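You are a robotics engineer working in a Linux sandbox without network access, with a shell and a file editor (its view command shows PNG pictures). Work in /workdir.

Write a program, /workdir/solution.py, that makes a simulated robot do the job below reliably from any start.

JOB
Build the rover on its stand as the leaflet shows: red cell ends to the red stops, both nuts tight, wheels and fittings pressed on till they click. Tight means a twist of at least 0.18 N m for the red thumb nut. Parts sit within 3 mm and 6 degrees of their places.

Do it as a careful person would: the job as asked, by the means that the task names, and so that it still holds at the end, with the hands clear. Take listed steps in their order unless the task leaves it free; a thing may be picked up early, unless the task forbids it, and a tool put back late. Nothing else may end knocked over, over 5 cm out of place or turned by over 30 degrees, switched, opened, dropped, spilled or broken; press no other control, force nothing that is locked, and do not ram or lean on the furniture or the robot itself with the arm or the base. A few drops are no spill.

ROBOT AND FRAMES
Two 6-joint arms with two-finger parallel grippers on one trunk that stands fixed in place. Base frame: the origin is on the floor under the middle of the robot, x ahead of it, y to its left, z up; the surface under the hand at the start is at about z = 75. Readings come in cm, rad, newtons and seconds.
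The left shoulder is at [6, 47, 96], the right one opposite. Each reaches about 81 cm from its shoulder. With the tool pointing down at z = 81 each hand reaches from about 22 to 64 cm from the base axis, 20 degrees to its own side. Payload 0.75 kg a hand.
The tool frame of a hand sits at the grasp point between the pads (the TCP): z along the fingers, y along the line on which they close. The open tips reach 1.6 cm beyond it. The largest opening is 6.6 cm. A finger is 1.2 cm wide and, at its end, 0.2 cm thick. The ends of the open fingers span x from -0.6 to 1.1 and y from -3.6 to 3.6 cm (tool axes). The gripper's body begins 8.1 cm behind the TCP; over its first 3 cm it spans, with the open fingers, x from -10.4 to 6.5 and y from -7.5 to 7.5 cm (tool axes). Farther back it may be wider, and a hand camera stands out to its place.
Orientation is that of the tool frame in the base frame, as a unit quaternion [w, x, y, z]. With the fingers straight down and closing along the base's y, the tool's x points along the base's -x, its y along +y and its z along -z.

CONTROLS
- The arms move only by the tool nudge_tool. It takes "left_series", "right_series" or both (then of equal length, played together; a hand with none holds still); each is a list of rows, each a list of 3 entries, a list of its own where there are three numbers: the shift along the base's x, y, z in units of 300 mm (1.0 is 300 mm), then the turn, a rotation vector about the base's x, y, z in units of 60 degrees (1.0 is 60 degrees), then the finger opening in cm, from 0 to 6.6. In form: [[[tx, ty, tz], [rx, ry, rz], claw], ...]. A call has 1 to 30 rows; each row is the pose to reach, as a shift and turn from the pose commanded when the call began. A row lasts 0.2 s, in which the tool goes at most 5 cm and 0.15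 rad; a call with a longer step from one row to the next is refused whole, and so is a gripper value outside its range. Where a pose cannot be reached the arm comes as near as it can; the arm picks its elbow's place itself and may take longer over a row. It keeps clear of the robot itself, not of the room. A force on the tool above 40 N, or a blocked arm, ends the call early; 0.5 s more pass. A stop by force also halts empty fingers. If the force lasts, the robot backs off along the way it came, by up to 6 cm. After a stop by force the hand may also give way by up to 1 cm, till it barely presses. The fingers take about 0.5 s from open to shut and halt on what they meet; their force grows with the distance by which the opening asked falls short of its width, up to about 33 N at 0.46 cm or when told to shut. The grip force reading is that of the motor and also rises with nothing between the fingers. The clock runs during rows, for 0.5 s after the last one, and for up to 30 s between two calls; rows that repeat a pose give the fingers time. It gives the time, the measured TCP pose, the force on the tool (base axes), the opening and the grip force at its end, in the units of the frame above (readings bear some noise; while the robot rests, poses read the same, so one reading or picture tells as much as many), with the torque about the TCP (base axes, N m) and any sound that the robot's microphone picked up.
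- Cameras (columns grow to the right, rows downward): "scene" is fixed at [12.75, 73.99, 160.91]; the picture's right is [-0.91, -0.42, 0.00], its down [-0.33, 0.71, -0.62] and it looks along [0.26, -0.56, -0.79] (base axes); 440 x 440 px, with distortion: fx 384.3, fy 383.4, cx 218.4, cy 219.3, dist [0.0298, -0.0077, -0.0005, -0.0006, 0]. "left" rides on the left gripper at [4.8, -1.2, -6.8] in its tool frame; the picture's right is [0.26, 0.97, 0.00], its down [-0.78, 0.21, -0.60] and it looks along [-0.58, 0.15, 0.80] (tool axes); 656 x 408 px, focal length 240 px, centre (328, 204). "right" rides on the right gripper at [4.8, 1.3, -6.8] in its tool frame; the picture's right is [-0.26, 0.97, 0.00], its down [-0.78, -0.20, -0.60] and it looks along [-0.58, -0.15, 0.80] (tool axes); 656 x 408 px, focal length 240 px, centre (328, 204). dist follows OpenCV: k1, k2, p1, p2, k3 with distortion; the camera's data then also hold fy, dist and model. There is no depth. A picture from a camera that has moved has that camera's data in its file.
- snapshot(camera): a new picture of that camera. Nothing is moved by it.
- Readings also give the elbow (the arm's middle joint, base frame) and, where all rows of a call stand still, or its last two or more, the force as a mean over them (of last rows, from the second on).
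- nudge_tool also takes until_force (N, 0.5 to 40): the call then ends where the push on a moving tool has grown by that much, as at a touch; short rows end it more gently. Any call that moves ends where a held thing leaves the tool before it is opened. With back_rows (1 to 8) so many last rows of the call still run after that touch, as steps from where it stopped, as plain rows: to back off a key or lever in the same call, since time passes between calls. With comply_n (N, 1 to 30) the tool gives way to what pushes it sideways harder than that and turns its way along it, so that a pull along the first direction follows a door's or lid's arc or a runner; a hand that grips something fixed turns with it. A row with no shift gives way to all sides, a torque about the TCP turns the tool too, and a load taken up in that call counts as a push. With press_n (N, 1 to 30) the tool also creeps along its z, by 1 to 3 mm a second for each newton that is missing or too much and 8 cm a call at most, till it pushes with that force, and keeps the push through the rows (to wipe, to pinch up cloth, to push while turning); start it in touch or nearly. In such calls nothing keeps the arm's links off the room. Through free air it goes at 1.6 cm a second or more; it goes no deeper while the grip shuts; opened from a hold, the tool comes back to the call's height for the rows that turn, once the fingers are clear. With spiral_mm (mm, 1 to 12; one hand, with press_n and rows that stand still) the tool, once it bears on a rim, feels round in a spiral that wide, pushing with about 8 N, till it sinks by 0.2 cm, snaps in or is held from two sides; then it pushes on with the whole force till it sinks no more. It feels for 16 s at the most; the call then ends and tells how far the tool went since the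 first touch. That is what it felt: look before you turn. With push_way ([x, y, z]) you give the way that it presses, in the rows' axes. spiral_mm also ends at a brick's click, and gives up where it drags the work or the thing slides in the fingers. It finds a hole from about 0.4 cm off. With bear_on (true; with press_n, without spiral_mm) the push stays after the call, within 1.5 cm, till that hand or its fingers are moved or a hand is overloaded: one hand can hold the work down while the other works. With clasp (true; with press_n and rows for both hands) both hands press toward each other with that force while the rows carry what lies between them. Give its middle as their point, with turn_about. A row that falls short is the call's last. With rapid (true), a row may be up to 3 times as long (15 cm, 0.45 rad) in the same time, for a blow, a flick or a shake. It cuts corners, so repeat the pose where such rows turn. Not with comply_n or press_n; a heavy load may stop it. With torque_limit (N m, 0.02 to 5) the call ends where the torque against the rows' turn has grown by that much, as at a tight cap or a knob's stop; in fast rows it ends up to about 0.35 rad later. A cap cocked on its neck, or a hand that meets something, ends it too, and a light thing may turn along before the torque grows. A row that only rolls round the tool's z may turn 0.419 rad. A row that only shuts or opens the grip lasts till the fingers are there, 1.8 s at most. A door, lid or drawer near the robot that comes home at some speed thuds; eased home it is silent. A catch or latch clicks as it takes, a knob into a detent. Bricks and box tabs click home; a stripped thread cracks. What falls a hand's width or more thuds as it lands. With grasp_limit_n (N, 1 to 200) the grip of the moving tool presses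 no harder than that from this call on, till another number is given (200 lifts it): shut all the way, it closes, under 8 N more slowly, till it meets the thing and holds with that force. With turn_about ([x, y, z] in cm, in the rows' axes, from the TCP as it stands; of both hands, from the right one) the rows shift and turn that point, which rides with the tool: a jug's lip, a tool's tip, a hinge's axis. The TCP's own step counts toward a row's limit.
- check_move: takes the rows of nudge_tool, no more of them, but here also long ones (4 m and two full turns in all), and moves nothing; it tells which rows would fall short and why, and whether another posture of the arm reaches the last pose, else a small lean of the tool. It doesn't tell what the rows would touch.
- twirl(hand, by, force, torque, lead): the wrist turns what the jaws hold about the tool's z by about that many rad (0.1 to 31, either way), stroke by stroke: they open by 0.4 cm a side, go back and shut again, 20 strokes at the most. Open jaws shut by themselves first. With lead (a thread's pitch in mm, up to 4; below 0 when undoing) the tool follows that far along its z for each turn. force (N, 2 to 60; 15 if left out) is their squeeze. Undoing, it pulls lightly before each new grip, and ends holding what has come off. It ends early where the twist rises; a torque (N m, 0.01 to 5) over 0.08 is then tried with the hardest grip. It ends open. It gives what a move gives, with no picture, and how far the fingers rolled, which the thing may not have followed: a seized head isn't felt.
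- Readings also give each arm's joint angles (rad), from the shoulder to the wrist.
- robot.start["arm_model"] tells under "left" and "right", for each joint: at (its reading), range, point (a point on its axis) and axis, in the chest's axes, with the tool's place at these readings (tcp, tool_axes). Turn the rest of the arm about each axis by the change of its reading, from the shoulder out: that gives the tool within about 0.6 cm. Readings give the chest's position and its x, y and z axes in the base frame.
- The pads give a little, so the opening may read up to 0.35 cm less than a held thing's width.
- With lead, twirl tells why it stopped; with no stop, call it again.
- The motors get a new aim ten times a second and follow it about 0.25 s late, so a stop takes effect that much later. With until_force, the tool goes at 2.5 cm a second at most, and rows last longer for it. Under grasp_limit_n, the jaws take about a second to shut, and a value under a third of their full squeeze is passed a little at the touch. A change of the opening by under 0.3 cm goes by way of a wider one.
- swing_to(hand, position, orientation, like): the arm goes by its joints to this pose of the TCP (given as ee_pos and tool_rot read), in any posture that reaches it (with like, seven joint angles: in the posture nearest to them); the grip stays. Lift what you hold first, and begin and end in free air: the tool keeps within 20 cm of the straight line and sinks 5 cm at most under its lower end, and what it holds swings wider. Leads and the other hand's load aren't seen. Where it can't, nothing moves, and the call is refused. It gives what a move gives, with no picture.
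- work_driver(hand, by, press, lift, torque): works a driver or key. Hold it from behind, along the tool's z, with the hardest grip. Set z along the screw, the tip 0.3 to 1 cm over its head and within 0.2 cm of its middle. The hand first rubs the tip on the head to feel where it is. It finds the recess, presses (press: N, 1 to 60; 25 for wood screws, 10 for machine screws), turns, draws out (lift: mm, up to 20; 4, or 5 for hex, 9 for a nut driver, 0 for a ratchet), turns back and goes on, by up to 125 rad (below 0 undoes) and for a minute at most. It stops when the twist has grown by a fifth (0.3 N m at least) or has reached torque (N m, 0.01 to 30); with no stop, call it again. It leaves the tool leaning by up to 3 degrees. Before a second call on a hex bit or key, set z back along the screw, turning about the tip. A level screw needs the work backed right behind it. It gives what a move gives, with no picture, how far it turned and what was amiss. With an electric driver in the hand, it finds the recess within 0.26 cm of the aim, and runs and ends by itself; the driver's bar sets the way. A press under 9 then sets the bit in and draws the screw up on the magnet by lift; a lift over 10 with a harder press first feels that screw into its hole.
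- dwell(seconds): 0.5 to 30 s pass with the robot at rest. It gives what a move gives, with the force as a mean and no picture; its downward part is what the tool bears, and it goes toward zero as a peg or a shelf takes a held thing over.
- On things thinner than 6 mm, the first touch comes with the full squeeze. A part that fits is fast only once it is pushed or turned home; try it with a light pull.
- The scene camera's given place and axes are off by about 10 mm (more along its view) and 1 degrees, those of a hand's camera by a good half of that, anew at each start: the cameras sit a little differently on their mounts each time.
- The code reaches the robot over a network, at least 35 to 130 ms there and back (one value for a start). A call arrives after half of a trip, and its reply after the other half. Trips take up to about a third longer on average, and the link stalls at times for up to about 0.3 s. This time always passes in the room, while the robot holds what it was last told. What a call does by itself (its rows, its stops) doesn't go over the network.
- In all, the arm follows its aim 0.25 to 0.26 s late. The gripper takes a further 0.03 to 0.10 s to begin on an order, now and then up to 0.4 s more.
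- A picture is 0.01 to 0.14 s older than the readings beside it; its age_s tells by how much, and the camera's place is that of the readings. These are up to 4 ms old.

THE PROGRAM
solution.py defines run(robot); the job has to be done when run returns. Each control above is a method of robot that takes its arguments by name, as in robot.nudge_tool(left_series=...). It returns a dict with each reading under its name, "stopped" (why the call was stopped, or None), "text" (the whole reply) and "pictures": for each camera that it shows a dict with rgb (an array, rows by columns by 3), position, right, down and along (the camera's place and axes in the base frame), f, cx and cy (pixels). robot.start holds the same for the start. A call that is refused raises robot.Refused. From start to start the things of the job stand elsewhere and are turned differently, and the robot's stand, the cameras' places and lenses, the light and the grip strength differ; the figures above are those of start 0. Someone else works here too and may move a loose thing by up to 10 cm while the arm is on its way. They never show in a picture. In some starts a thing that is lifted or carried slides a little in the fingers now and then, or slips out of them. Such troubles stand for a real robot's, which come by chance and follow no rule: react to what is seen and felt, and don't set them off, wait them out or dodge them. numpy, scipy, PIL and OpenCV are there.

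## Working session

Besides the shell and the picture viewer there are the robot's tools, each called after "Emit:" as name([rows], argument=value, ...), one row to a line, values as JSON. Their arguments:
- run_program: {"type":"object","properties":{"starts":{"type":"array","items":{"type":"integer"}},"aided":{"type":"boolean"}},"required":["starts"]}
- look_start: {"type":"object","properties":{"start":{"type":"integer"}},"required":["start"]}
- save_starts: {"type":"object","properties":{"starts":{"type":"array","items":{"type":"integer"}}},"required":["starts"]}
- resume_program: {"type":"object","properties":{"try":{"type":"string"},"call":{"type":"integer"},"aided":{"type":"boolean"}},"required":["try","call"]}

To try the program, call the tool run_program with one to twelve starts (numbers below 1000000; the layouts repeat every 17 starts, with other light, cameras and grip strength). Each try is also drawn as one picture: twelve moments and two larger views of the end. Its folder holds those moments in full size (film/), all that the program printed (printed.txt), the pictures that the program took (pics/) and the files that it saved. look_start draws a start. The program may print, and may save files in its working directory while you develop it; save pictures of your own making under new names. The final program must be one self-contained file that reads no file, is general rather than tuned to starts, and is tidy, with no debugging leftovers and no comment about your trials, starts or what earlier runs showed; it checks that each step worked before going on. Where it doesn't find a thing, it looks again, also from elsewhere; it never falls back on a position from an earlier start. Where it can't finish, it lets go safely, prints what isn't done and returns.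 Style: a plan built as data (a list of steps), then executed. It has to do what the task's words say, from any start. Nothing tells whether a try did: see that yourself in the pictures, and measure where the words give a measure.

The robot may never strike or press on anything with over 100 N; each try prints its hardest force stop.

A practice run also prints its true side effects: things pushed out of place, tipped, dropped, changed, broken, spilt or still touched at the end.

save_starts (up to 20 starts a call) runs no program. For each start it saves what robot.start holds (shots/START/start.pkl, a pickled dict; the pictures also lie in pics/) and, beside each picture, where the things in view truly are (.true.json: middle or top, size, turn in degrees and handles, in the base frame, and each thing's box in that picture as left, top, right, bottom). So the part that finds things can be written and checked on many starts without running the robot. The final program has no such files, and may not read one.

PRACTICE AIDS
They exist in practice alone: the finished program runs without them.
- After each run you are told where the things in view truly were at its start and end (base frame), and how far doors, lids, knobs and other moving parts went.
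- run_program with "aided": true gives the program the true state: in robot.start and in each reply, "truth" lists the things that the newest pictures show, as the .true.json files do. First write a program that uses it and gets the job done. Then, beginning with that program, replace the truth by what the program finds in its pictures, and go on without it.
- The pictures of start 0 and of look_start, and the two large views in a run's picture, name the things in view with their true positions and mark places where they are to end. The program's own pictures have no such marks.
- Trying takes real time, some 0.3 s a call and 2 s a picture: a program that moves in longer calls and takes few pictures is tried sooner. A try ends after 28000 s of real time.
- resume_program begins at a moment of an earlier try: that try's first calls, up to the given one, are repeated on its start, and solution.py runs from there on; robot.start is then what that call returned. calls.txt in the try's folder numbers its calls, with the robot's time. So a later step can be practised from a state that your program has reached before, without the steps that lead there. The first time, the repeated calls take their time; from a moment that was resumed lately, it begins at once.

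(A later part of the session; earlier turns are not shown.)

```bash
cd /workdir && cat src/e_world.py
```

```text
# ---------------------------------------------------------------- what is known, and how well

def lever(offset):
    """Turns a step about one point into the same step about the point that lies offset from it."""
    x, y, z = offset
    out = np.eye(6)
    out[:3, 3:] = [[0, z, -y], [-z, 0, x], [y, -x, 0]]
    return out


def both(axes):
    return np.kron(np.eye(2), axes[:3, :3])


class Filter:
    """A Kalman filter over the errors of all frames: the arms, their cameras and the things."""

    def __init__(self):
        self.covariance, self.frames = np.zeros((0, 0)), []

    def enrol(self, frame, covariance):
        old = len(self.covariance)
        self.covariance = np.pad(self.covariance, (0, len(covariance)))
        self.covariance[old:, old:] = covariance
        self.frames.append(frame)
        return slice(old, len(self.covariance))

    def rewrite(self, slot, slopes, noise):
        """Makes the errors in a slot a linear function of the present errors, plus noise."""
        rows = slopes @ self.covariance
        own = rows @ slopes.T + noise
        self.covariance[slot], self.covariance[:, slot] = rows, rows.T
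        self.covariance[slot, slot] = own

    def correct(self, slopes, information, pull):
        shared = self.covariance @ slopes.T
        gain = shared @ np.linalg.inv(np.eye(len(slopes)) + information @ slopes @ shared)
        self.covariance -= gain @ information @ shared.T
        self.covariance = (self.covariance + self.covariance.T) / 2
        change = gain @ pull
        for frame in self.frames:
            frame.adjust(change[frame.slot])


class Frame:
    """An estimated pose that rides on a parent frame, or stands in the room if it has none."""

    def __init__(self, estimator, parent, local, covariance):
        self.filter, self.parent, self.local = estimator, parent, local
        self.slot = estimator.enrol(self, covariance)

    @property
    def pose(self):
        return self.local if self.parent is None else self.parent.pose @ self.local

    def adjust(self, change):
        self.local = moved(self.local, change)

    def slopes(self, about):
        """The frame's step about a point, for unit errors in the filter."""
        if self.parent is None:
            out, axes = np.zeros((6, len(self.filter.covariance))), np.eye(4)
        else:
            out, axes = self.parent.slopes(about), self.parent.pose
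        out[:, self.slot] += lever(about - self.pose[:3, 3]) @ both(axes)
        return out

    def doubt(self, other, about=None):
        """Slopes and covariance of this frame's step as seen from another."""
        about = self.pose[:3, 3] if about is None else about
        slopes = self.slopes(about) - (0 if other is None else other.slopes(about))
        return slopes, slopes @ self.filter.covariance @ slopes.T

    def attach(self, parent, noise):
        """Lets the frame ride on another from now on; the noise is in base axes."""
        outer = np.eye(4) if parent is None else parent.pose
        axes = both(outer).T
        self.filter.rewrite(self.slot, axes @ self.doubt(parent)[0], axes @ noise @ axes.T)
        self.parent, self.local = parent, inv(outer) @ self.pose

    def loosen(self, noise):
        """Lets the frame have moved by some amount, given in base axes."""
        axes = np.eye(6) if self.parent is None else both(self.parent.pose).T
        self.filter.covariance[self.slot, self.slot] += axes @ noise @ axes.T

    def reset(self, parent, local, covariance):
        self.parent, self.local = parent, local
        self.filter.rewrite(self.slot, np.zeros((6, len(self.filter.covariance))), covariance)

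    def measure(self, other, found, guess, covariance, floor):
        """Takes in a fit, made from a guess with that covariance, whose own error is at least floor."""
        pull = found.information @ step_between(self.pose, found.pose) + np.linalg.solve(covariance, step_between(guess, found.pose))
        damping = np.linalg.inv(np.eye(6) + found.information @ floor)
        self.filter.correct(self.doubt(other)[0], damping @ found.information, damping @ pull)

    def confine(self, where, covariance):
        """Takes in that the frame's parent holds it near some pose."""
        self.measure(self.parent, Fit(where, information=np.linalg.inv(covariance)), where, covariance, 0 * covariance)


class ToolFrame(Frame):
    """The true pose of a tool: its reading, corrected for the joints' offsets and a small local error."""

    OFFSETS, WOBBLE = np.eye(6) * (1.7 * DEG) ** 2, spread(0.08, 0.25)

    def __init__(self, estimator, linkage):
        self.filter, self.linkage, self.parent = estimator, linkage, None
        self.offsets, self.wobble, self.joints, self.read, self.local = np.zeros(6), np.zeros(6), None, None, None
        self.slot = estimator.enrol(self, np.kron(np.diag([1, 0]), self.OFFSETS) + np.kron(np.diag([0, 1]), self.WOBBLE))

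    def take(self, joints, place):
        if self.joints is not None:
            travel = np.abs(joints - self.joints).max()
            kept = np.exp(-travel / 0.5 - 0.02 * (travel > 0.0025))
            slopes = np.zeros((6, len(self.filter.covariance)))
            slot = slice(self.slot.start + 6, self.slot.stop)
            slopes[:, slot] = kept * np.eye(6)
            self.filter.rewrite(slot, slopes, (1 - kept ** 2) * self.WOBBLE)
            self.wobble = kept * self.wobble
        self.read = pose(place, self.linkage.tool(joints)[:3, :3])
        exact = self.linkage.joints(self.read)
        self.joints = exact if np.abs(exact - joints).max() < 0.01 else joints
        self.adjust(np.zeros(12))

    def adjust(self, change):
        self.offsets, self.wobble = self.offsets + change[:6], self.wobble + change[6:]
        if self.joints is not None:
            bent = self.linkage.tool(self.joints + self.offsets) @ inv(self.linkage.tool(self.joints))
            self.local = moved(bent @ self.read, self.wobble)

    def joints_for(self, tools):
        """The joint readings at which the tool truly has some poses."""
        tools = np.array(tools)
        tools[..., :3, 3] -= self.wobble[:3]
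        tools[..., :3, :3] = turn(-self.wobble[3:]) @ tools[..., :3, :3]
        return self.linkage.joints(tools) - self.offsets

    def pose_at(self, joints):
        return moved(self.linkage.tool(joints + self.offsets), self.wobble)

    def slopes(self, about):
        out = np.zeros((6, len(self.filter.covariance)))
        out[:, self.slot] = lever(about - self.local[:3, 3]) @ np.c_[self.linkage.jacobian(self.joints + self.offsets), np.eye(6)]
        return out


class Thing(Frame):
    def __init__(self, estimator, kind):
        super().__init__(estimator, None, np.eye(4), np.eye(6))
        self.kind, self.credit = kind, 0.0
        self.taken_from, self.lost, self.fitted = None, False, False

    @property
    def middle(self):
        return carry(self.pose, self.kind.middle)

    def solids(self):
        return placed(self.kind.solids, self.pose)

    def spin(self, toward):
        """Turns the frame as near to some pose as the thing's symmetry allows."""
        own = inv(self.pose) @ toward
        angle = np.arctan2(own[1, 0] - own[0, 1], own[0, 0] + own[1, 1])
        self.local = self.local @ rot_z(angle if self.kind.round else PI * round(angle / PI))

    def might_be(self, where, seen_from):
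        offset = carry(where, self.kind.middle) - self.middle
        covariance = self.doubt(seen_from, self.middle)[1][:3, :3] + 0.4 ** 2 * np.eye(3)
        axes = [2] if self.kind.round else [0, 1, 2]
        alike = (np.abs if self.kind is STAND else np.array)((where[:3, axes] * self.pose[:3, axes]).sum(0))
        return offset @ np.linalg.solve(covariance, offset) < 16 and alike.min() > 0.9


class Candidate:
    """A fit of some kind of thing in one view."""

    def __init__(self, quality, found, guess, covariance, camera):
        self.quality, self.found, self.guess, self.covariance, self.camera = quality, found, guess, covariance, camera

    def seen_from(self, camera):
        """Fit, guess and covariance for a newer estimate of the camera's pose."""
        since = camera @ inv(self.camera)
        axes, old = both(since), self.found
        found = Fit(since @ old.pose, old.score, old.count, axes @ old.information @ axes.T)
        return found, since @ self.guess, axes @ self.covariance @ axes.T


def camera_of(picture):
    axes = np.array([picture[name] for name in ("right", "down", "along")]).T
    return pose(picture["position"], Rotation.from_matrix(axes).as_matrix())


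class Eye:
    """A hand's tool frame and the camera that rides on it."""

    MOUNT = spread([0.35, 0.3, 0.6], 0.45)

    def __init__(self, estimator, side, reply):
        self.side, self.linkage = side, Linkage(side)
        self.tool = ToolFrame(estimator, self.linkage)
        self.take(reply)
        self.mount = inv(self.tool.read) @ camera_of(reply["pictures"][side])
        self.lens = Frame(estimator, self.tool, self.mount, self.MOUNT)
        self.greys, self.calibrations = [], 0

    def take(self, reply):
        self.tool.take(np.delete(reply[self.side + "_joint angles"], 2), reply[self.side + "_ee_pos"])
        self.gap = reply[self.side + "_finger_gap"]

    def aim(self, view):
        """Gives a view the newest estimate of where it was taken from."""
        view.camera = self.lens.pose
        view.blockers = placed(fingers(self.gap) + knuckles(self.gap), self.tool.pose)

    def view(self, picture):
        read = camera_of(picture) @ inv(self.mount)
        self.tool.take(self.linkage.joints(read), read[:3, 3])
        pixels = picture["rgb"][::4, ::4].reshape(-1, 3).astype(float)
        pale = pixels[(pixels.max(1) > 70) & (pixels.min(1) > 0.65 * pixels.max(1))]
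        if len(pale) > 500 and len(self.greys) < 12:
            self.greys.append(np.median(pale, 0))
        view = View(picture, self.lens.pose, GREY / np.median(self.greys or [GREY], 0))
        self.aim(view)
        view.block(view.blockers)
        return view

    def calibrate(self, view):
        """Finds the camera's place on the hand from the outline of the fingers."""
        view.camera, view.blockers = self.lens.pose, []
        tool = self.tool.pose
        covariance = 1.5 * self.tool.doubt(self.lens)[1] + spread(0.03, 0.1)
        ends = fingers(self.gap, (TIP[2], -2.2))
        guesses = [moved(tool, np.linalg.cholesky(covariance) @ offset)
                   for offset in np.random.default_rng(0).normal(size=(4, 6)) * [[0], [.7], [.7], [.7]]]
        found, guess = max(((fit([view], ends, guess, covariance, rounds=4, riders=fingers(self.gap, (-2.2, -6))), guess)
                            for guess in guesses), key=lambda pair: pair[0].score)
        if found.score > 0.62:
            self.tool.measure(self.lens, found, guess, covariance, spread([0.04, 0.03, 0.08], 0.4))
        self.aim(view)
        view.block(view.blockers)
        return found.score


def sight_errors(camera, kind, where, quality):
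    """The least error of a thing's pose as found in one picture."""
    middle = carry(where, kind.middle)
    way = middle - camera[:3, 3]
    across = 0.3 * norm(way) / 240 / min(quality, 1) ** 2.5
    floor = spread(across, 1.5 * across / kind.size / DEG)
    floor[:3, :3] += np.outer(way, way) * (across / kind.size) ** 2
    arm = lever(where[:3, 3] - middle)
    return arm @ floor @ arm.T


SURE, LIKELY = 0.76, 0.5


class World:
    """The things that were found, and how pictures bear on them."""

    def __init__(self):
        self.filter, self.things, self.hints, self.chart = Filter(), [], [], Chart()

    def of(self, kind):
        return [thing for thing in self.things if thing.kind is kind]

    def riders(self, base):
        """The parts that are fitted on a thing, or on one another upon it."""
        direct = [thing for thing in self.things if thing.parent is base]
        return direct + [rider for thing in direct for rider in self.riders(thing)]

    def in_front(self, view, middle, size, without=(), only_seen=False):
        """The solids of the things that may hide a ball."""
        eye, out = view.camera[:3, 3], []
        way, distance = unit(middle - eye), norm(middle - eye)
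        for thing in view.seen if only_seen else self.things:
            offset = thing.middle - eye
            along = offset @ way
            if thing not in without and along - thing.kind.size < distance + size \
                    and norm(offset - along * way) < thing.kind.size + size * max(along, 0) / distance + 0.5:
                out += thing.solids()
        return out

    def load(self, thing):
        """The solids of the parts that are fitted on a thing, in its own frame."""
        return [solid for rider in self.riders(thing) for solid in placed(rider.kind.solids, inv(thing.pose) @ rider.pose)]

    def observe(self, eye, view, thing, least=0.62, slacks=((0, 0),), mover=None):
        """Measures a thing where it is believed to be, give or take the first slack (cm, degrees) that fits well.

        The slack is the thing's own, or that of a mover on which it rides.
        Tells True if it is seen, False if it isn't there, and None if the picture doesn't tell."""
        eye.aim(view)
        kind, where = thing.kind, thing.pose
        if (thing.middle - view.camera[:3, 3]) @ view.camera[:3, 2] < 1:
            return None
        riders, load = (self.riders(thing), self.load(thing)) if kind is not STAND else ([], [])
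        others = self.in_front(view, thing.middle, kind.size, [thing, *riders])
        share = filling(view, kind, where, others)[1]
        sideways = view.camera[:3, :2].T @ thing.doubt(eye.lens, thing.middle)[1][:3, :3] @ view.camera[:3, :2]
        vague = np.sqrt(np.trace(sideways)) > 0.05 * norm(thing.middle - view.camera[:3, 3])
        if share < min(0.15, 1 / kind.size) or vague and not isinstance(thing.parent, ToolFrame):
            return None
        fits = []
        for slack in (spread(*amounts) for amounts in slacks):
            covariance = 3 * thing.doubt(eye.lens)[1] + spread(0.04, 0.4) + slack
            found = fit([view], kind.solids + load, where, covariance, others)
            quality = found.score * filling(view, kind, found.pose, others + placed(load, found.pose))[0] / kind.clarity
            fits.append((quality * (found.count >= 16) * 0.8 ** len(fits), quality, found, covariance, slack))
            if quality > max(least, 0.55) and found.count >= 16:
                break
        _, quality, found, covariance, slack = max(fits, key=lambda entry: entry[0])
        self.last = found, quality, share
        if found.count < 16 or quality < least:
            return False if quality < (0.65 * least if share > 0.5 else 0.1 * (found.count >= 24)) else None
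        (mover or thing).loosen(slack)
        thing.measure(eye.lens, found, where, covariance, sight_errors(view.camera, kind, where, quality * share ** 0.3))
        thing.credit += quality * share
        view.seen += [thing] * (thing not in view.seen)
        return True

    def track(self, eye, view, thing, point, mover):
        """Measures a thing by what it and its load show round one point; the mover on which it rides may have slid."""
        eye.aim(view)
        where, solids = thing.pose, thing.kind.solids + self.load(thing)
        near = [solid for solid in solids if solid.distance(carry(inv(where), point[None]))[0] < 4]
        others = self.in_front(view, thing.middle, thing.kind.size, [thing, *self.riders(thing)])
        fits = []
        for handicap, slack in ((0, spread(0, 0)), (0.05, spread((0.45, 0.45, 0.2), (0.5, 0.5, 2.5)))):
            covariance = 3 * thing.doubt(eye.lens)[1] + spread(0.12, 0.5) + slack
            found = fit([view], near, where, covariance, others, riders=[solid for solid in solids if solid not in near])
            fits.append((found.score - handicap, found, covariance, slack))
        score, found, covariance, slack = max(fits, key=lambda entry: entry[0])
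        if found.count < 40 or score < 0.28:
            return False
        mover.loosen(slack)
        arm = lever(where[:3, 3] - point)
        thing.measure(eye.lens, found, where, covariance, arm @ spread(0.11, 0.7) @ arm.T)
        self.last = found, score, 0
        return True

    def refit(self, view, thing, guess, covariance):
        """A thing's fit from a guess, or None if it would be out of sight there."""
        kind = thing.kind
        others = self.in_front(view, carry(guess, kind.middle), kind.size, [thing])
        if filling(view, kind, guess, others)[1] < 0.3:
            return None
        found = fit([view], kind.solids, guess, covariance, others)
        return Candidate(found.score * filling(view, kind, found.pose, others)[0] / kind.clarity, found, guess, covariance, view.camera)

    def check_ends(self, eye, view, thing):
        """Turns a thing end for end if the picture suits that better."""
        eye.aim(view)
        found = [self.refit(view, thing, guess, spread(0.25, 3)) for guess in [thing.pose] + thing.kind.twins(thing.pose)]
        if None not in found and found[-1].quality > found[0].quality + 0.04:
            self.adopt(eye, view, thing, found[-1], True, True)

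    def candidates(self, eye, view, kind, rests, wanted, without=None, rise=0.0, tilt=2.5):
        """Fits of a kind of thing that lies in view, at some rise over the table and give or take a tilt; the likeliest first."""
        eye.aim(view)
        out, camera = [], view.camera[:3, 3]
        taken = view.cover([s for thing in view.seen for s in thing.solids() if not rise or s.corners[:, 2].max() > TABLE + rise + 1.5])
        for rest in rests:
            guesses = scan(view, kind, rest, rise, wanted, taken, 2 + kind.count)
            for guess in guesses + [other for guess in guesses[:kind.count + 1] for other in kind.twins(guess)]:
                middle = carry(guess, kind.middle)
                others = self.in_front(view, middle, kind.size, [without], True)
                if filling(view, kind, guess, others)[1] < 0.4:
                    continue
                own = eye.lens.doubt(None, middle)[1]
                way = (middle - camera) / (camera[2] - middle[2]) * np.sqrt(own[2, 2] + (0.8 if rise else 0.3))
                covariance = spread(0.3 + 0.03 * kind.size, (tilt, tilt, 7))
                covariance[:3, :3] += np.outer(way, way)
                covariance[3:5, 3:5] += own[3:5, 3:5]
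                arm = lever(guess[:3, 3] - middle)
                covariance = arm @ covariance @ arm.T
                for depth in (0, -1.2, 1.2) if norm(way) * kind.size > 8 else (0,):
                    start = pose(depth * way) @ guess
                    found = fit([view], kind.solids, start, covariance, others, rounds=4, tries=2500)
                    fill, share = filling(view, kind, found.pose, others)
                    if found.count >= 20 and share > (0.5 if kind.size > 8 else 0.65):
                        quality = found.score * fill / kind.clarity * min(1, 0.5 + 0.7 * share)
                        out.append((quality + 0.08 * (rest == 0), Candidate(quality, found, start, covariance, view.camera)))
        return [candidate for _, candidate in sorted(out, key=lambda entry: -entry[0])]

    def overlapping(self, kind, where):
        """The known things that fill some of the room which such a thing would take."""
        apart = [norm(thing.middle - carry(where, kind.middle)) for thing in self.things]
        return [thing for thing, distance in zip(self.things, apart) if distance < 1.7 or distance < thing.kind.size + kind.size
                and (thing.kind.hull.distance(carry(inv(thing.pose) @ where, kind.coarse)) < 0.3).mean() > 0.3]

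    def nearby(self, eye, view, thing, fallen):
        """Fits of a thing near where it was; a fallen one may lie aslant, or upon others."""
        kind, was, out = thing.kind, thing.middle, []
        others = [other for other in self.things if other is not thing and norm(other.middle - was) < 18 + other.kind.size]
        for other in others:
            if other not in view.seen:
                self.observe(eye, view, other)
        points = np.concatenate([np.zeros((1, 3))] + [carry(other.pose, other.kind.coarse) for other in others])
        for rise in (0, 2.5, 5, 7.5) if fallen else (0,):
            props = cKDTree(points[(points[:, 2] > TABLE + rise - 1) | (points[:, 2] == 0), :2])

            def wanted(cells):
                return (np.linalg.norm((cells - was)[:, :2], axis=1) < 16) & ((props.query(cells[:, :2])[0] < 0.7 * kind.size) | (rise == 0))

            out += self.candidates(eye, view, kind, range(len(kind.rests)), wanted, thing, rise, 7 if fallen else 2.5)
        return out

    def adopt(self, eye, view, thing, candidate, afresh, fallen=False):
        """Measures a thing by a candidate; afresh forgets all but that it lies level on the table, which a fallen one need not."""
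        eye.aim(view)
        found, guess, covariance = candidate.seen_from(view.camera)
        kind = thing.kind
        if afresh:
            height, lean = kind.flatness
            rest = max(kind.rests, key=lambda rest: rest[2, :3] @ guess[2, :3])
            level = pose(carry(found.pose, kind.middle), turn_onto(found.pose[:3, :3] @ rest[2, :3], UP) @ found.pose[:3, :3])
            level[2, 3] = TABLE + kind.raised + carry(rest, kind.middle)[2]
            if fallen:
                off = step_between(level, found.pose @ pose(kind.middle))
                height, lean = max(height, 3 * (abs(off[2]) - 0.7)), max(lean, 3 * (norm(off[3:]) / DEG - lean - 1))
            thing.reset(None, level @ pose(-kind.middle), spread((20, 20, height), (lean, lean, 40)))
            thing.credit = 0
        elif kind.round or kind is STAND:
            thing.spin(found.pose)
        floor = sight_errors(view.camera, kind, found.pose, 0.85 * candidate.quality)
        thing.measure(eye.lens, found, guess, covariance, floor)
        thing.credit += candidate.quality
        view.seen += [thing] * (thing not in view.seen)

    def discover(self, eye, view, kind, rests, least):
        """Takes in the things of a kind that a view shows and that weren't yet seen in it; least is the bar for missing ones."""
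        for candidate in self.candidates(eye, view, kind, rests, lambda cells: cells[:, 0] > 0):
            eye.aim(view)
            where = candidate.seen_from(view.camera)[0].pose
            rivals = self.overlapping(kind, where)
            if any(rival in view.seen for rival in rivals):
                continue
            if candidate.quality < (least if len(self.of(kind)) < kind.count else SURE):
                if candidate.quality > 0.4:
                    self.hints.append((candidate.quality, kind, where))
                continue
            same = [thing for thing in self.of(kind) if thing not in view.seen and thing.might_be(where, eye.lens)]
            if len(same) == 1:
                self.adopt(eye, view, same[0], candidate, False)
            elif not same and all(rival.credit < candidate.quality * (3 if rival.kind is kind else 1) for rival in rivals):
                self.things = [thing for thing in self.things if thing not in rivals] + [Thing(self.filter, kind)]
                self.adopt(eye, view, self.things[-1], candidate, True)
```

```bash
cd /workdir && cat runs/035_start69/printed.txt | head -40; echo; ls runs/035_start69 | head -30; awk -F'[][ ]' '$2>=0 && $2<=60' runs/035_start69/log.txt | cut -c1-190 | grep -i -E "bumper|adopt|seek|survey" | head -40
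```

```text
[198] fit the rear right motor: the left arm stopped: stopped in row 1 (left hand): the held thing lef
[199] regroup: the motor slipped out
[434] fit the front cell: a pose is out of reach
[551] fit the bumper: no grip takes the bumper to its place
[563] fit the bumper: no grip takes the bumper to its place
[573] fit the bumper: no grip takes the bumper to its place
[582] fit the bumper: no grip takes the bumper to its place
[590] fit the bumper: no grip takes the bumper to its place
[598] fit the bumper: no grip takes the bumper to its place
FAILED fit the bumper

calls.txt
film
film.png
fits.pkl
log.txt
pics
printed.txt
replies.pkl
solution.py
state_0.pkl
state_103.pkl
state_140.pkl
state_177.pkl
state_271.pkl
state_34.pkl
state_36.pkl
state_472.pkl
state_529.pkl
state_72.pkl
views.pkl
[34 83s]   rehearse bumper g5.4 h0.0; sensor g5.6 h0.1
[34 83s]   rehearse bumper g5.2 h0.0
[34 83s]   rehearse bumper g5.2 h0.0
```

```bash
cd /workdir && cat dev/hooks.py; cat dev/show.py; cat dev/redo.py
```

```text
# ================= development hooks =================
import pickle, sys, os, time, traceback, base64, zlib
np.set_printoptions(precision=2, suppress=True, linewidth=200)
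DEV = dict(calls=0, log=open('log.txt', 'w'), pics=[], t0=time.time(), time=0)
def say(*a):
    print('[%d %.0fs]' % (DEV['calls'], DEV['time']), *a, file=DEV['log'], flush=True)
class Spy:
    def __init__(s, r): s.r = r; s.start = r.start; s.Refused = r.Refused
    def __getattr__(s, k):
        def call(**kw):
            out = getattr(s.r, k)(**kw); DEV['calls'] += 1; DEV['time'] = out.get('time_s', DEV['time']); DEV['reply'] = out
            extra = [l for l in out['text'].splitlines() if not l.startswith(('time_s', 'left_', 'right_', 'chest', 'left joints allow', 'right joints allow', 'Picture', 'picture'))][:4] if k != 'snapshot' or out.get('heard') else []
            if out.get('stopped') or extra: say('   !', k, out.get('stopped'), extra)
            with open('replies.pkl', 'ab') as f: pickle.dump((DEV['calls'], k, kw, {a: b for a, b in out.items() if a != 'pictures'}), f)
            return out
        return call
def wrap_method(cls, name, after):
    old = getattr(cls, name)
    def new(self, *a, **k):
        out = old(self, *a, **k); after(self, out, *a, **k); return out
    setattr(cls, name, new)
_obs = World.observe
def observe(self, eye, view, thing, *a, **k):
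    before = inv(eye.pose) @ thing.pose; self.last = None; out = _obs(self, eye, view, thing, *a, **k)
    if self.last is not None:
        d = step_between(before, inv(eye.pose) @ thing.pose); f, q, share = self.last
        DEV['pics'].append((DEV['calls'], thing.kind.name, out, inv(view.camera) @ f.pose, eye.side))
        if not DEV.get('quiet'): say('  see', thing.kind.name, out, 'q%.2f sh%.2f n%d' % (q, share, f.count), 'd', d[:3], (d[3:] / DEG).round(1))
    return out
World.observe = observe
_track = World.track
def track(self, eye, view, thing, point, mover):
    before = inv(eye.pose) @ thing.pose; p = carry(inv(thing.pose), point); self.last = None; out = _track(self, eye, view, thing, point, mover)
    say('  track', out, *(('s%.2f n%d' % (self.last[1], self.last[0].count), 'raw', thing.pose[:3, :3].T @ (carry(self.last[0].pose, p) - point), 'd', thing.pose[:3, :3].T @ (carry(thing.pose, p) - point)) if out else ()))
    return out
World.track = track
def _snap(self, view):
    with open('views.pkl', 'ab') as f: pickle.dump((DEV['calls'], self.side, cv2.imencode('.png', view.rgb.clip(0, 255).astype(np.uint8))[1], view.camera, self.pose, self.gap), f)
wrap_method(Arm, 'snapshot', _snap)
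wrap_method(Arm, 'jaws', lambda s, o, *a, **k: say('  jaws', s.side, a, 'gap', s.gap))
def _settle(s, o, target, tol, along=None, point=TIP): say('  settled', s.miss(target, point), (step_between(s.pose, target)[3:] / DEG).round(1), 'F', s.force)
wrap_method(Arm, 'settle', _settle)
wrap_method(Workshop, 'route', lambda s, o, t, *g: say('route', t.kind.name, t.middle, o[0].side, 'grip', GRIPS[t.kind].index(o[1]), 'lean %.0f' % np.degrees(np.arccos(-o[2][2, 2])), 'relay', None if o[3] is None else o[3][:3, 3]))
wrap_method(Workshop, 'relocate', lambda s, o, a, v, t, *k: say('relocate', t.kind.name, o, t.middle))
wrap_method(Workshop, 'weigh', lambda s, o, v, t, g: o[0] > 0.45 and say('  weigh', len(v), t.kind.name, '%.2f' % o[0], carry(o[1].found.pose, t.kind.middle), 'x', o[1].found.pose[:3, 0], 'z', o[1].found.pose[:3, 2]))
wrap_method(Workshop, 'recover', lambda s, o, t: say('recovered', t.kind.name, t.middle, 'z', t.pose[:3, 2]))
class Pickler(pickle.Pickler):
    def persistent_id(s, o):
        if isinstance(o, Kind): return ('kind', o.name)
        if isinstance(o, Grip): return ('grip', [(k.name, G.index(o)) for k, G in GRIPS.items() if o in G][0])
        if isinstance(o, (Spy, View)): return ('robot' if isinstance(o, Spy) else 'none', 0)
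        if isinstance(o, type) and globals().get(o.__name__) is o and o.__module__ == Kind.__module__: return ('class', o.__name__)
class Unpickler(pickle.Unpickler):
    def persistent_load(s, p):
        kinds = {k.name: k for k in globals().values() if isinstance(k, Kind)}
        return {'kind': lambda: kinds[p[1]], 'grip': lambda: GRIPS[kinds[p[1][0]]][p[1][1]], 'robot': lambda: DEV.get('robot'), 'none': lambda: None, 'class': lambda: globals()[p[1]]}[p[0]]()
def save_state(b, tag=''):
    b.world.last = None
    with open('state_%d.pkl' % DEV['calls'], 'wb') as f: Pickler(f).dump(b)
    say('STATE', tag, 'rss %d MB' % (__import__('resource').getrusage(0).ru_maxrss / 1024))
def begin(robot):
    DEV['robot'] = Spy(robot)
    if RESUME is None: return Builder(DEV['robot'])
    import io
    DEV['calls'] = RESUME[0]
    b = Unpickler(io.BytesIO(zlib.decompress(base64.b64decode(RESUME[1])))).load()
    b.clutter = getattr(b, 'clutter', [])
    b.shunned = {k: v if len(v) == 2 * len(GRIPS[k]) else np.zeros(2 * len(GRIPS[k])) for k, v in b.shunned.items()}
    return b
def finish():
    pickle.dump(DEV['pics'], open('fits.pkl', 'wb')); say('END real %.0fs' % (time.time() - DEV['t0']))
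def things(b):
    say('things', '; '.join('%s %.1f %s' % (t.kind.name, t.credit, t.middle.round(1)) for t in b.world.things))
def rel(b, seat, thing):
    where, way = b.goal(seat); now = nearest_spin(thing.pose, where) if thing.kind.round else thing.pose
    base = b.parts[seat.base].pose; d = step_between(inv(base) @ where, inv(base) @ now)
    return 'off seat %s %s' % (base[:3, :3].T @ (thing.middle - carry(where, thing.kind.middle)), (d[3:] / DEG).round(1))
def _bear(s, o, target, *a, **k): say('  bore' if not a else '  rubbed %.2f' % (norm((target - a[5])[:3, 3]) / 2), s.miss(target), (step_between(s.pose, target)[3:] / DEG).round(1), 'F', s.force, 'gap', s.gap)
wrap_method(Arm, 'bear', _bear)
wrap_method(Builder, 'misfit', lambda s, o, seat, thing: say('  misfit %.2f %.2f %.1f' % (o[0], norm(o[1]), o[2] / DEG), rel(s, seat, thing)))
wrap_method(Builder, 'enter', lambda s, o, arm, seat: say('enter', o))
wrap_method(Builder, 'roll', lambda s, o, arm, axis, hold, a, b, push=None: say('  roll %.0f twist %.2f' % ((b - a) / DEG, arm.torque[2]), (inv(axis) @ arm.pose @ inv(hold))[:3, 3]))
wrap_method(Builder, 'press_home', lambda s, o, *a: say('press_home', o))
wrap_method(Builder, 'burden', lambda s, o, st: say('burden %.1f' % o, st[:2, 3], '%.0f' % (heading(st) / DEG)))
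wrap_method(Builder, 'rehearse', lambda s, o, st: say('  rehearse', '; '.join('%s g%.1f h%.1f' % (t.kind.name, c.min(), h) for t, (c, h) in o.items() if c.min() > 3 or h > 1)))
wrap_method(Builder, 'draw', lambda s, o, st, step: say('drawn', step_between(st.pose, step), step_between(s.stand_was, nearest_spin(st.pose, s.stand_was))[:3], '%.0f' % (wrap(2 * (heading(st.pose) - heading(s.stand_was))) / 2 / DEG)))
wrap_method(Builder, 'seated', lambda s, o, arm, seat, t: say('SEATED', seat.name, o, rel(s, seat, t)))
# show.py run call [call...] : the pictures of those calls with the fits made in them
exec(open('/workdir/dev/tools.py').read())
def stream(p):
    with open(p,'rb') as f:
        while True:
            try: yield pickle.load(f)
            except EOFError: return
def getview(run,c,V={}):
    if run not in V: V[run]={v[0]:v for v in stream(f'/workdir/runs/{run}/views.pkl')}
    c=min(V[run],key=lambda k:abs(k-c)); _,side,png,cam,tool,gap=V[run][c]
    v=View(dict(rgb=cv2.imdecode(png,1),f=240.2,cx=328,cy=204),cam); v.blockers=placed(fingers(gap)+knuckles(gap),tool); v.tool=tool; v.call=c; v.gap=gap
    return v
KINDS={k.name:k for k in list(globals().values()) if isinstance(k,Kind)}
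if __name__=='__main__':
    run=sys.argv[1]; F=pickle.load(open(f'/workdir/runs/{run}/fits.pkl','rb')); ims=[]
    for a in sys.argv[2:]:
        raw=a[-1]=='.'; a=a.strip('.'); c,_,only=a.partition(':'); v=getview(run,int(c))
        last={f[1]+str(np.round(f[3][:3,3]/2)):f for f in F if f[0]==v.call}
        S=[s for f in last.values() if only in f[1] for s in placed(KINDS[f[1]].solids,v.camera@f[3])]
        O=[s for f in last.values() if only not in f[1] for s in placed(KINDS[f[1]].solids,v.camera@f[3])]
        ims.append(draw(v,S or [box((0,1),(0,1),(0,1),'red')],O,scale=520 if only else 0.8,crop=None if only else [0,0,656,408],text=str(v.call),raw=raw))
    montage(ims,2 if len(ims)<5 else 3)
# helpers: load a saved state, redo fits on recorded pictures
exec(open('/workdir/dev/show.py').read().split("if __name__")[0])
class Unp(pickle.Unpickler):
    def persistent_load(s,p): return {'kind':lambda:KINDS[p[1]],'grip':lambda:GRIPS[KINDS[p[1][0]]][p[1][1]],'robot':lambda:None,'none':lambda:None,'class':lambda:globals()[p[1]]}[p[0]]()
def state(run,c): return Unp(open(f'/workdir/runs/{run}/state_{c}.pkl','rb')).load()
def fits(run): return pickle.load(open(f'/workdir/runs/{run}/fits.pkl','rb'))
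def fitted(run,c,name): v=getview(run,c); return [v.camera@f[3] for f in fits(run) if f[0]==v.call and f[1]==name][-1]
def put(b,run,c,side):
    arm=b.arms[side]; v=getview(run,c); q=arm.linkage.joints(v.tool)-arm.tool.offsets
    arm.tool.take(q,arm.linkage.tool(q)[:3,3]); arm.gap=v.gap; arm.aim(v); v.block(v.blockers); return arm,v
```

```bash
cd /workdir && awk -F'[][ ]' '$2>=0 && $2<=36' runs/035_start69/log.txt | cut -c1-900 | grep -v "  see" | head -20; awk -F'[][ ]' '$2>=529 && $2<=565' runs/035_start69/log.txt | cut -c1-170 | grep -v "  see" | head -60; cat dev/t1.py
```

```text
[0 0s] STATE find the kit rss 99 MB
[34 83s] things deck 3.8 [53.7 56.  77.9]; board 5.2 [39.  30.3 76.2]; nut 3.7 [53.  43.2 75.8]; chassis 2.4 [53.  69.9 77.6]; stand 3.3 [55.3 25.7 76.8]; wheel 4.8 [60.5 10.6 78.4]; nut 3.9 [48.5 37.3 75.9]; motor 3.5 [48.  -0.2 76.5]; motor 3.2 [48.   9.2 76.7]; wheel 6.2 [60.4  3.8 78.4]; wheel 5.4 [60.4 -3.  78.4]; cell 7.1 [53.4 -9.3 76.2]; motor 3.2 [53.4 -0.2 76.6]; motor 1.9 [53.4  9.1 76.7]; lidar 2.5 [ 31.6 -11.1  76.9]; sensor 3.5 [40.  19.7 75.9]; wheel 4.5 [60.4 -9.7 78.3]; cell 4.7 [47.9 -9.2 76.2]; antenna 3.2 [ 40.1 -11.3  79.8]; bumper 0.9 [ 54.7 -45.3  76.2]
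[34 83s] STATE make room round the stand rss 203 MB
[34 83s]   rehearse bumper g5.4 h0.0; sensor g5.6 h0.1
[34 83s] burden 7.6 [55.26 25.68] -176
[34 83s]   rehearse bumper g5.2 h0.0
[34 83s] burden 3.9 [55.26 25.68] 4
[34 83s]   rehearse bumper g5.2 h0.0
[36 110s] STATE fit the chassis rss 203 MB
[36 110s] route chassis [53.02 69.89 77.56] left grip 11 lean 15 relay None
[529 712s]   misfit -0.07 0.08 2.5 off seat [-0.05  0.06 -0.07] [ 2.4 -0.  -0.7]
[529 712s] SEATED rear cell True off seat [-0.05  0.06 -0.07] [ 2.4 -0.  -0.7]
[529 712s] STATE make room round the chassis rss 280 MB
[529 712s]   rehearse bumper g5.2 h0.0
[529 712s] STATE fit the bumper rss 280 MB
[529 712s] route bumper [ 54.27 -45.22  76.2 ] right grip 16 lean 36 relay [47.    9.48 75.45]
[531 723s] relocate bumper False [ 54.27 -45.22  76.2 ]
[533 728s]   weigh 1 bumper 0.47 [ 60.62 -45.8   79.52] x [ 0.12 -0.19 -0.97] z [-0.01  0.98 -0.2 ]
[535 732s]   weigh 2 bumper 0.46 [ 60.12 -45.96  80.35] x [-0.06 -0.16 -0.99] z [-0.03  0.99 -0.16]
[535 732s]   weigh 2 bumper 0.49 [ 49.01 -42.79  77.04] x [ 0.09  0.32 -0.94] z [0.02 0.95 0.33]
[535 732s]   weigh 2 bumper 0.50 [ 67.25 -40.52  77.7 ] x [ 0.99 -0.05 -0.16] z [-0.16 -0.07 -0.98]
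[535 732s]   weigh 2 bumper 0.51 [ 60.39 -39.4   77.45] x [-0.15  0.15 -0.98] z [ 0.99  0.08 -0.13]
[535 732s]   weigh 2 bumper 0.46 [ 66.37 -40.18  75.45] x [ 0.97 -0.06 -0.23] z [-0.23 -0.14 -0.96]
[537 738s] recovered bumper [ 54.06 -45.45  76.23] z [ 0.04 -1.    0.05]
[537 738s] route bumper [ 54.06 -45.45  76.23] right grip 16 lean 37 relay [47.    9.48 75.45]
[539 743s] relocate bumper False [ 54.06 -45.45  76.23]
[541 748s]   weigh 1 bumper 0.52 [ 60.31 -45.58  80.04] x [ 0.06 -0.09 -0.99] z [-0.    1.   -0.09]
[541 748s]   weigh 1 bumper 0.49 [ 63.66 -39.52  78.55] x [ 0.99 -0.   -0.17] z [-0.17 -0.   -0.99]
[543 752s]   weigh 2 bumper 0.55 [ 63.86 -40.34  78.81] x [ 0.99  0.03 -0.16] z [-0.16  0.03 -0.99]
[543 752s]   weigh 2 bumper 0.58 [ 57.43 -46.6   75.14] x [ 0.12  0.27 -0.96] z [-0.    0.96  0.27]
[543 752s]   weigh 2 bumper 0.46 [ 64.43 -42.62  76.27] x [ 0.    0.38 -0.93] z [0.01 0.93 0.38]
[543 752s]   weigh 2 bumper 0.52 [ 60.17 -47.31  77.99] x [ 0.1  -0.03 -0.99] z [ 0.03  1.   -0.03]
[543 752s]   weigh 2 bumper 0.45 [ 60.05 -48.01  79.97] x [-0.04  0.26 -0.97] z [ 0.   -0.97 -0.26]
[545 758s]   weigh 3 bumper 0.51 [ 56.69 -45.78  75.91] x [-0.11  0.29 -0.95] z [0.18 0.95 0.26]
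[545 758s]   weigh 3 bumper 0.48 [ 64.52 -40.95  77.45] x [ 0.98 -0.02 -0.17] z [-0.18 -0.06 -0.98]
[545 758s]   weigh 3 bumper 0.55 [ 53.63 -47.19  73.96] x [-0.1  -0.16 -0.98] z [-0.05 -0.98  0.17]
[545 758s]   weigh 3 bumper 0.61 [ 53.89 -45.03  75.29] x [-0.02 -0.27 -0.96] z [ 0.01  0.96 -0.27]
[545 758s]   weigh 3 bumper 0.45 [ 57.72 -46.77  74.74] x [-0.06 -0.26 -0.96] z [-0.02 -0.96  0.26]
[547 762s]   weigh 4 bumper 0.55 [ 53.31 -45.54  74.71] x [-0.02 -0.22 -0.98] z [ 0.    0.98 -0.22]
[547 762s]   weigh 4 bumper 0.60 [ 53.13 -46.82  74.74] x [-0.2  -0.22 -0.95] z [ 0.01 -0.97  0.23]
[547 762s]   weigh 4 bumper 0.59 [ 63.75 -37.35  77.98] x [ 0.97  0.15 -0.21] z [-0.23  0.14 -0.96]
[547 762s]   weigh 4 bumper 0.48 [ 48.43 -42.5   75.26] x [ 0.12 -0.01 -0.99] z [ 0.02  1.   -0.  ]
[547 762s]   weigh 4 bumper 0.62 [ 54.07 -46.61  75.38] x [ 0.01 -0.11 -0.99] z [-0.   -0.99  0.11]
[549 766s]   weigh 5 bumper 0.54 [ 54.25 -46.83  76.15] x [-0.13 -0.11 -0.99] z [-0.01 -0.99  0.11]
[549 766s]   weigh 5 bumper 0.45 [ 51.96 -46.76  75.33] x [-0.32 -0.11 -0.94] z [-0.1  -0.98  0.15]
[549 766s]   weigh 5 bumper 0.58 [ 64.65 -37.    76.93] x [ 0.98  0.17 -0.09] z [-0.12  0.19 -0.97]
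[549 766s]   weigh 5 bumper 0.48 [ 65.09 -39.52  76.32] x [ 0.99  0.1  -0.09] z [-0.1   0.12 -0.99]
[549 766s]   weigh 5 bumper 0.51 [ 66.64 -43.7   75.99] x [ 0.02 -0.99 -0.16] z [ 0.13  0.17 -0.98]
[549 766s]   weigh 5 bumper 0.51 [ 52.64 -46.69  74.94] x [ 0.17  0.14 -0.98] z [-0.04  0.99  0.14]
[551 770s]   weigh 6 bumper 0.54 [ 66.07 -36.79  75.59] x [ 0.99  0.13 -0.  ] z [-0.02  0.16 -0.99]
[551 770s]   weigh 6 bumper 0.52 [ 53.65 -46.41  77.32] x [ 0.05 -0.29 -0.96] z [ 0.01 -0.96  0.29]
[551 770s]   weigh 6 bumper 0.46 [ 66.09 -43.1   76.66] x [-0.01 -0.95 -0.32] z [-0.    0.32 -0.95]
[551 770s]   weigh 6 bumper 0.49 [ 66.35 -39.1   75.23] x [ 1.   -0.08 -0.02] z [-0.02 -0.08 -1.  ]
[551 770s]   weigh 6 bumper 0.53 [ 53.36 -45.76  75.95] x [ 0.03 -0.22 -0.98] z [-0.02  0.98 -0.22]
[551 770s] recovered bumper [ 65.88 -36.78  75.85] z [-0.02  0.13 -0.99]
[551 770s] TROUBLE fit the bumper no grip takes the bumper to its place route < fetch < bring < mount
[553 775s]   jaws left (2.8,) gap 2.78
[557 779s]   weigh 1 bumper 0.55 [ 62.8  -43.37  81.63] x [-0.01  0.95 -0.32] z [-0.01 -0.32 -0.95]
[557 779s]   weigh 1 bumper 0.51 [ 73.93 -32.8   77.99] x [-0.75  0.02 -0.66] z [ 0.66  0.06 -0.75]
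[557 779s]   weigh 1 bumper 0.56 [ 63.01 -42.86  77.58] x [ 0.   -0.98  0.18] z [ 0.01 -0.18 -0.98]
[559 784s]   weigh 2 bumper 0.59 [ 73.85 -32.9   77.86] x [-0.71  0.01 -0.7 ] z [ 0.7   0.08 -0.71]
[559 784s]   weigh 2 bumper 0.51 [ 73.61 -39.14  74.45] x [ 1.   -0.06 -0.05] z [-0.05 -0.04 -1.  ]
[559 784s]   weigh 2 bumper 0.64 [ 74.67 -28.31  76.99] x [-0.74  0.01 -0.68] z [ 0.68 -0.05 -0.74]
[559 784s]   weigh 2 bumper 0.51 [ 73.15 -31.27  74.99] x [ 0.97  0.25 -0.06] z [-0.12  0.23 -0.97]
[559 784s]   weigh 2 bumper 0.60 [ 74.61 -31.17  77.03] x [-0.73  0.   -0.68] z [ 0.66  0.28 -0.7 ]
[559 784s]   weigh 2 bumper 0.47 [ 72.59 -32.36  76.28] x [ 0.86 -0.04 -0.52] z [-0.52 -0.01 -0.86]
[561 787s]   weigh 3 bumper 0.59 [ 74.67 -28.27  77.14] x [-0.77  0.01 -0.64] z [ 0.64 -0.03 -0.77]
[561 787s]   weigh 3 bumper 0.60 [ 74.53 -31.34  77.22] x [-0.8   0.02 -0.6 ] z [ 0.59  0.16 -0.79]
[561 787s]   weigh 3 bumper 0.61 [ 73.99 -33.05  78.11] x [-0.79 -0.   -0.62] z [ 0.62 -0.01 -0.79]
[561 787s]   weigh 3 bumper 0.61 [ 65.22 -23.02  77.03] x [-0.02  1.    0.02] z [-0.1   0.02 -1.  ]
def attempt(builder, name, action, arguments):
    try:
        action(builder, *arguments); return True
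    except (Trouble, builder.robot.Refused) as trouble:
        say('TROUBLE', name, trouble, ' < '.join(f.name for f in traceback.extract_tb(trouble.__traceback__)[:0:-1] if f.name != 'new')); print('[%d] %s: %s' % (DEV['calls'], name, str(trouble)[:70]))
        DEV['troubles'] = DEV.get('troubles', 0) + 1
        if DEV['troubles'] > 14: raise RuntimeError('too many troubles')
        return False
def run(robot):
    b = begin(robot)
    try:
        for b.step in range(getattr(b, 'step', 0), len(PLAN)):
            step = PLAN[b.step]; save_state(b, step[0]); DEV['quiet'] = b.step == 0
            if not carry_out(b, step): print('FAILED', step[0]); break
            if b.step == 0: things(b)
        else: print('BUILT')
        carry_out(b, ("park", Builder.park, []))
    except Exception:
        say(traceback.format_exc()[-1500:]); print('CRASH', traceback.format_exc()[-200:])
    finish()
```

View /workdir/runs/035_start69/film.png

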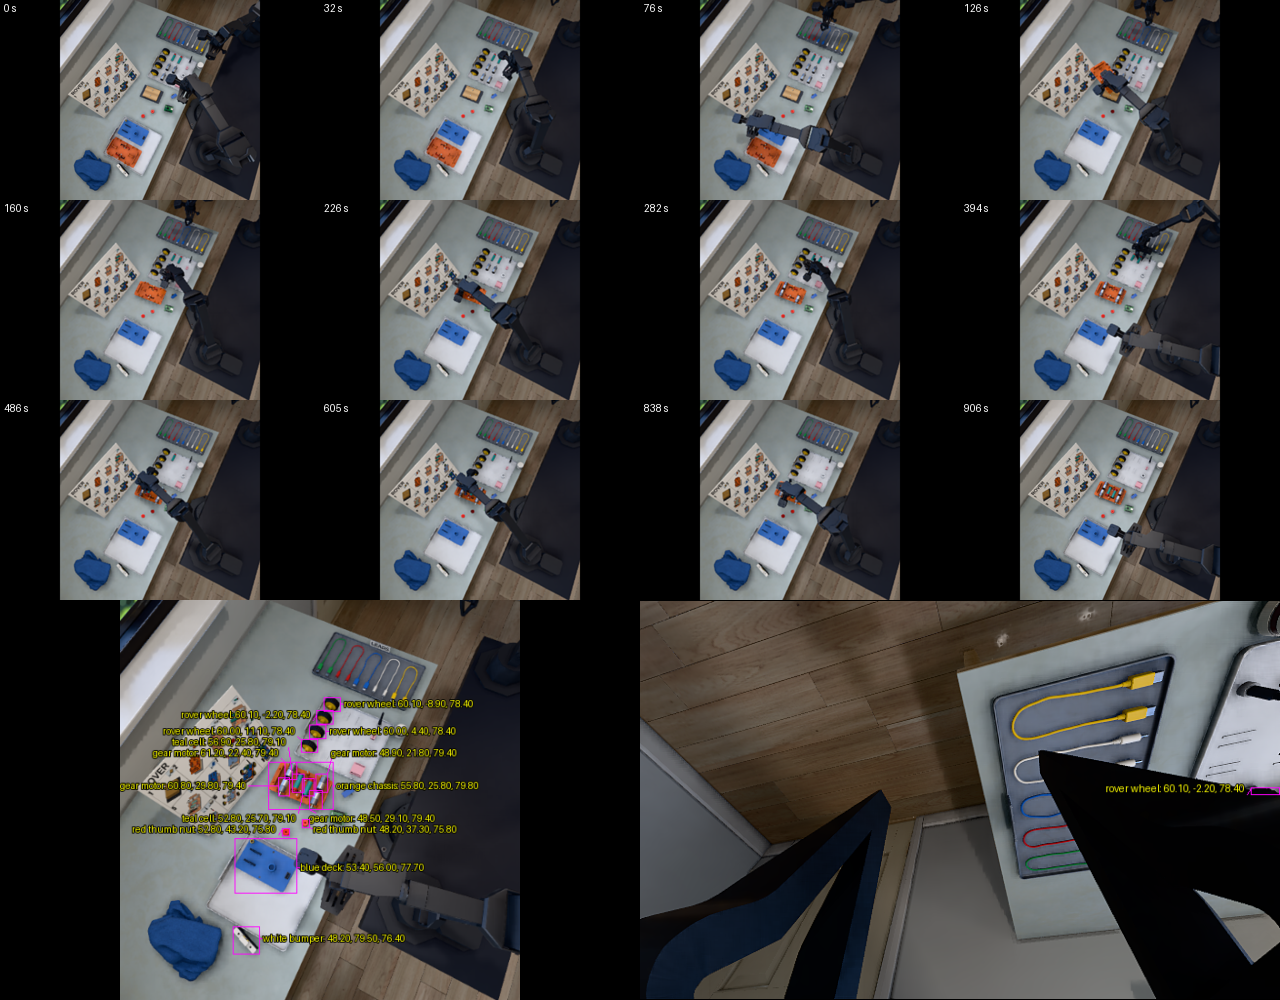

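```bash
cd /workdir && for d in runs/0[2-3][0-9]_start*; do if [ -f $d/log.txt ]; then n=$(grep -c "slipped out" $d/log.txt); last=$(tail -1 $d/printed.txt | cut -c1-50); calls=$(tail -1 $d/log.txt | cut -d' ' -f1); echo "$(basename $d) $calls | $last"; grep -E "TROUBLE.*slipped out|^\S+ \S+ recovered|relocate \S+ True" $d/log.txt | cut -c1-110 | head -5 | sed 's/^/      /'; fi; done | tail -170
```

```text
020_start2 [285 | 
021_start2 [357 | 
022_start2 [456 | 
023_start2 [476 | 
024_start2 [628 | 
025_start2 [590 | 
026_start2 [827 | 
027_start2 [1006 | 
      [973 1509s] relocate wheel True [38.73 -0.95 76.58]
029_start34 [68 | reached 68
029_start39 [42 | reached 42
029_start43 [55 | reached 55
029_start46 [22 | reached 22
030_start34 [62 | reached 62
031_start38 [1167 | BUILT
031_start40 [568 | FAILED fit the bumper
      [542 678s] relocate bumper True [44.98 62.27 75.61]
031_start47 [935 | FAILED fit the antenna
      [910 1389s] relocate antenna True [ 34.82 -20.75  77.2 ]
031_start51 [1538 | BUILT
      [1417 1856s] relocate wheel True [ 54.98 -15.06  78.62]
      [1499 1952s] relocate wheel True [ 54.84 -21.85  78.54]
032_start52 [593 | FAILED fit the bumper
032_start54 [741 | 
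032_start57 [1434 | FAILED fit the board
032_start64 [500 | FAILED fit the right nut
      [461 729s] relocate nut True [61.95 33.59 75.87]
      [470 746s] relocate nut True [61.89 33.57 75.83]
      [476 755s] relocate nut True [61.87 33.6  75.84]
      [482 766s] relocate nut True [61.88 33.62 75.84]
      [488 775s] relocate nut True [62.01 33.56 75.8 ]
033_start36 [751 | [174] fit the rear right motor: a pose is out of r
      [169 264s] relocate motor True [48.18 -9.61 76.58]
033_start41 [748 | 
033_start42 [856 | BUILT
      [136 218s] relocate motor True [48.13  3.3  76.75]
033_start44 [876 | BUILT
033_start45 [44 | 
      [36 107s] TROUBLE regroup the chassis slipped out check_grip < regroup
033_start56 [1132 | BUILT
      [814 1188s] relocate antenna True [ 41.57 -19.62  80.02]
      [859 1251s] relocate lidar True [ 49.71 -26.34  77.17]
033_start60 [1239 | 
      [1075 1622s] relocate antenna True [ 39.82 -25.51  79.78]
      [1148 1730s] relocate wheel True [60.02 -3.86 78.18]
      [1230 1849s] TROUBLE regroup the wheel slipped out check_grip < regroup
033_start63 [1517 | 
034_start36 [1125 | FAILED fit the board
      [147 232s] relocate motor True [48.14 -9.62 76.58]
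      [1042 1685s] recovered board [32.07 11.75 76.03] z [-0.   -0.01  1.  ]
      [1085 1751s] recovered board [32.06 11.71 75.99] z [-0.   -0.01  1.  ]
034_start41 [851 | 
034_start45 [917 | BUILT
      [882 1276s] relocate wheel True [45.14  7.07 78.39]
034_start48 [1154 | FAILED fit the front right wheel
      [248 348s] relocate cell True [46.32 -9.52 76.33]
      [267 381s] relocate cell True [45.11  5.95 76.31]
      [305 422s] relocate cell True [50.86 -9.28 77.08]
      [768 1177s] relocate antenna True [ 36.95 -10.04  80.32]
034_start49 [1394 | FAILED fit the front left wheel
      [208 311s] recovered cell [47.56  0.39 76.19] z [ 0.05 -1.    0.02]
      [703 1082s] relocate antenna True [ 40.59 -10.83  79.86]
      [766 1160s] relocate wheel True [60.57 10.95 78.34]
034_start50 [989 | BUILT
      [194 261s] relocate cell True [43.25 -5.49 76.15]
      [945 1403s] recovered wheel [45.14 -4.12 78.43] z [-0.01  1.   -0.02]
034_start60 [1774 | FAILED fit the rear right wheel
      [44 132s] recovered board [47.95  5.63 76.12] z [0.01 0.   1.  ]
      [879 1365s] relocate wheel True [60.31 -3.64 78.21]
      [928 1440s] relocate wheel True [ 60.25 -10.44  78.3 ]
      [989 1528s] relocate wheel True [ 60.73 -17.51  78.39]
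      [997 1538s] TROUBLE regroup the wheel slipped out check_grip < regroup
034_start63 [1051 | BUILT
035_start53 [1014 | BUILT
      [686 1124s] recovered board [34.82  7.34 76.11] z [-0.01 -0.01  1.  ]
      [777 1262s] relocate lidar True [43.68  1.46 77.22]
      [971 1552s] recovered wheel [ 55.78 -10.76  77.19] z [-0.01  0.    1.  ]
035_start58 [873 | BUILT
      [605 944s] recovered board [44.96 30.16 76.21] z [-0.    0.02  1.  ]
035_start65 [174 | FAILED fit the front right motor
      [138 217s] TROUBLE regroup the motor slipped out check_grip < regroup
      [146 230s] recovered motor [51.16 10.51 76.75] z [-0.29 -0.96  0.05]
      [152 243s] recovered motor [51.22 10.5  76.62] z [-0.26 -0.97  0.  ]
      [158 255s] recovered motor [51.24 10.47 76.66] z [-0.27 -0.96  0.01]
      [164 267s] recovered motor [51.18 10.5  76.67] z [-0.28 -0.96  0.02]
035_start66 [1111 | BUILT
      [232 320s] TROUBLE regroup the cell slipped out check_grip < regroup
      [241 336s] recovered cell [47.59 -8.73 76.02] z [ 0.   -1.    0.01]
      [796 1159s] relocate antenna True [ 40.32 -10.63  80.22]
      [971 1382s] TROUBLE regroup the wheel slipped out check_grip < regroup
      [979 1393s] recovered wheel [43.94  1.4  78.32] z [-0.1 -1.  -0. ]
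035_start69 [602 | FAILED fit the bumper
      [199 288s] TROUBLE regroup the motor slipped out check_grip < regroup
      [211 319s] recovered motor [53.3  -0.34 76.3 ] z [-0.   -1.    0.02]
      [274 388s] relocate cell True [47.55 -9.36 76.15]
      [537 738s] recovered bumper [ 54.06 -45.45  76.23] z [ 0.04 -1.    0.05]
      [551 770s] recovered bumper [ 65.88 -36.78  75.85] z [-0.02  0.13 -0.99]
035_start71 [745 | FAILED fit the board
      [711 1085s] TROUBLE regroup the board slipped out check_grip < regroup
      [717 1092s] recovered board [28.92 23.77 76.06] z [-0.07 -0.   -1.  ]
      [723 1108s] recovered board [28.93 23.77 76.03] z [-0.07  0.   -1.  ]
      [729 1124s] recovered board [28.92 23.76 76.04] z [-0.06  0.   -1.  ]
      [735 1140s] recovered board [28.93 23.78 76.06] z [-0.08  0.01 -1.  ]
035_start74 [1106 | BUILT
      [247 355s] recovered cell [ 42.65 -17.69  76.02] z [ 0.01 -1.    0.01]
      [308 436s] relocate cell True [ 48.32 -23.67  76.05]
      [782 1218s] relocate antenna True [ 35.71 -25.42  80.06]
      [871 1341s] relocate wheel True [ 56.65 -18.8   78.32]
      [874 1352s] relocate wheel True [55.52 -4.32 78.18]
035_start77 [522 | FAILED fit the rear right motor
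      [233 358s] recovered motor [52.79 -7.8  76.65] z [ 0.04 -1.    0.01]
      [251 390s] relocate motor True [52.6  -6.48 76.51]
      [327 489s] recovered motor [48.44 -8.37 76.57] z [ 0.08 -1.   -0.02]
      [392 576s] recovered motor [48.67 -9.85 76.62] z [-0.03 -1.   -0.  ]
      [411 609s] relocate motor True [47.25 -4.27 77.36]
```

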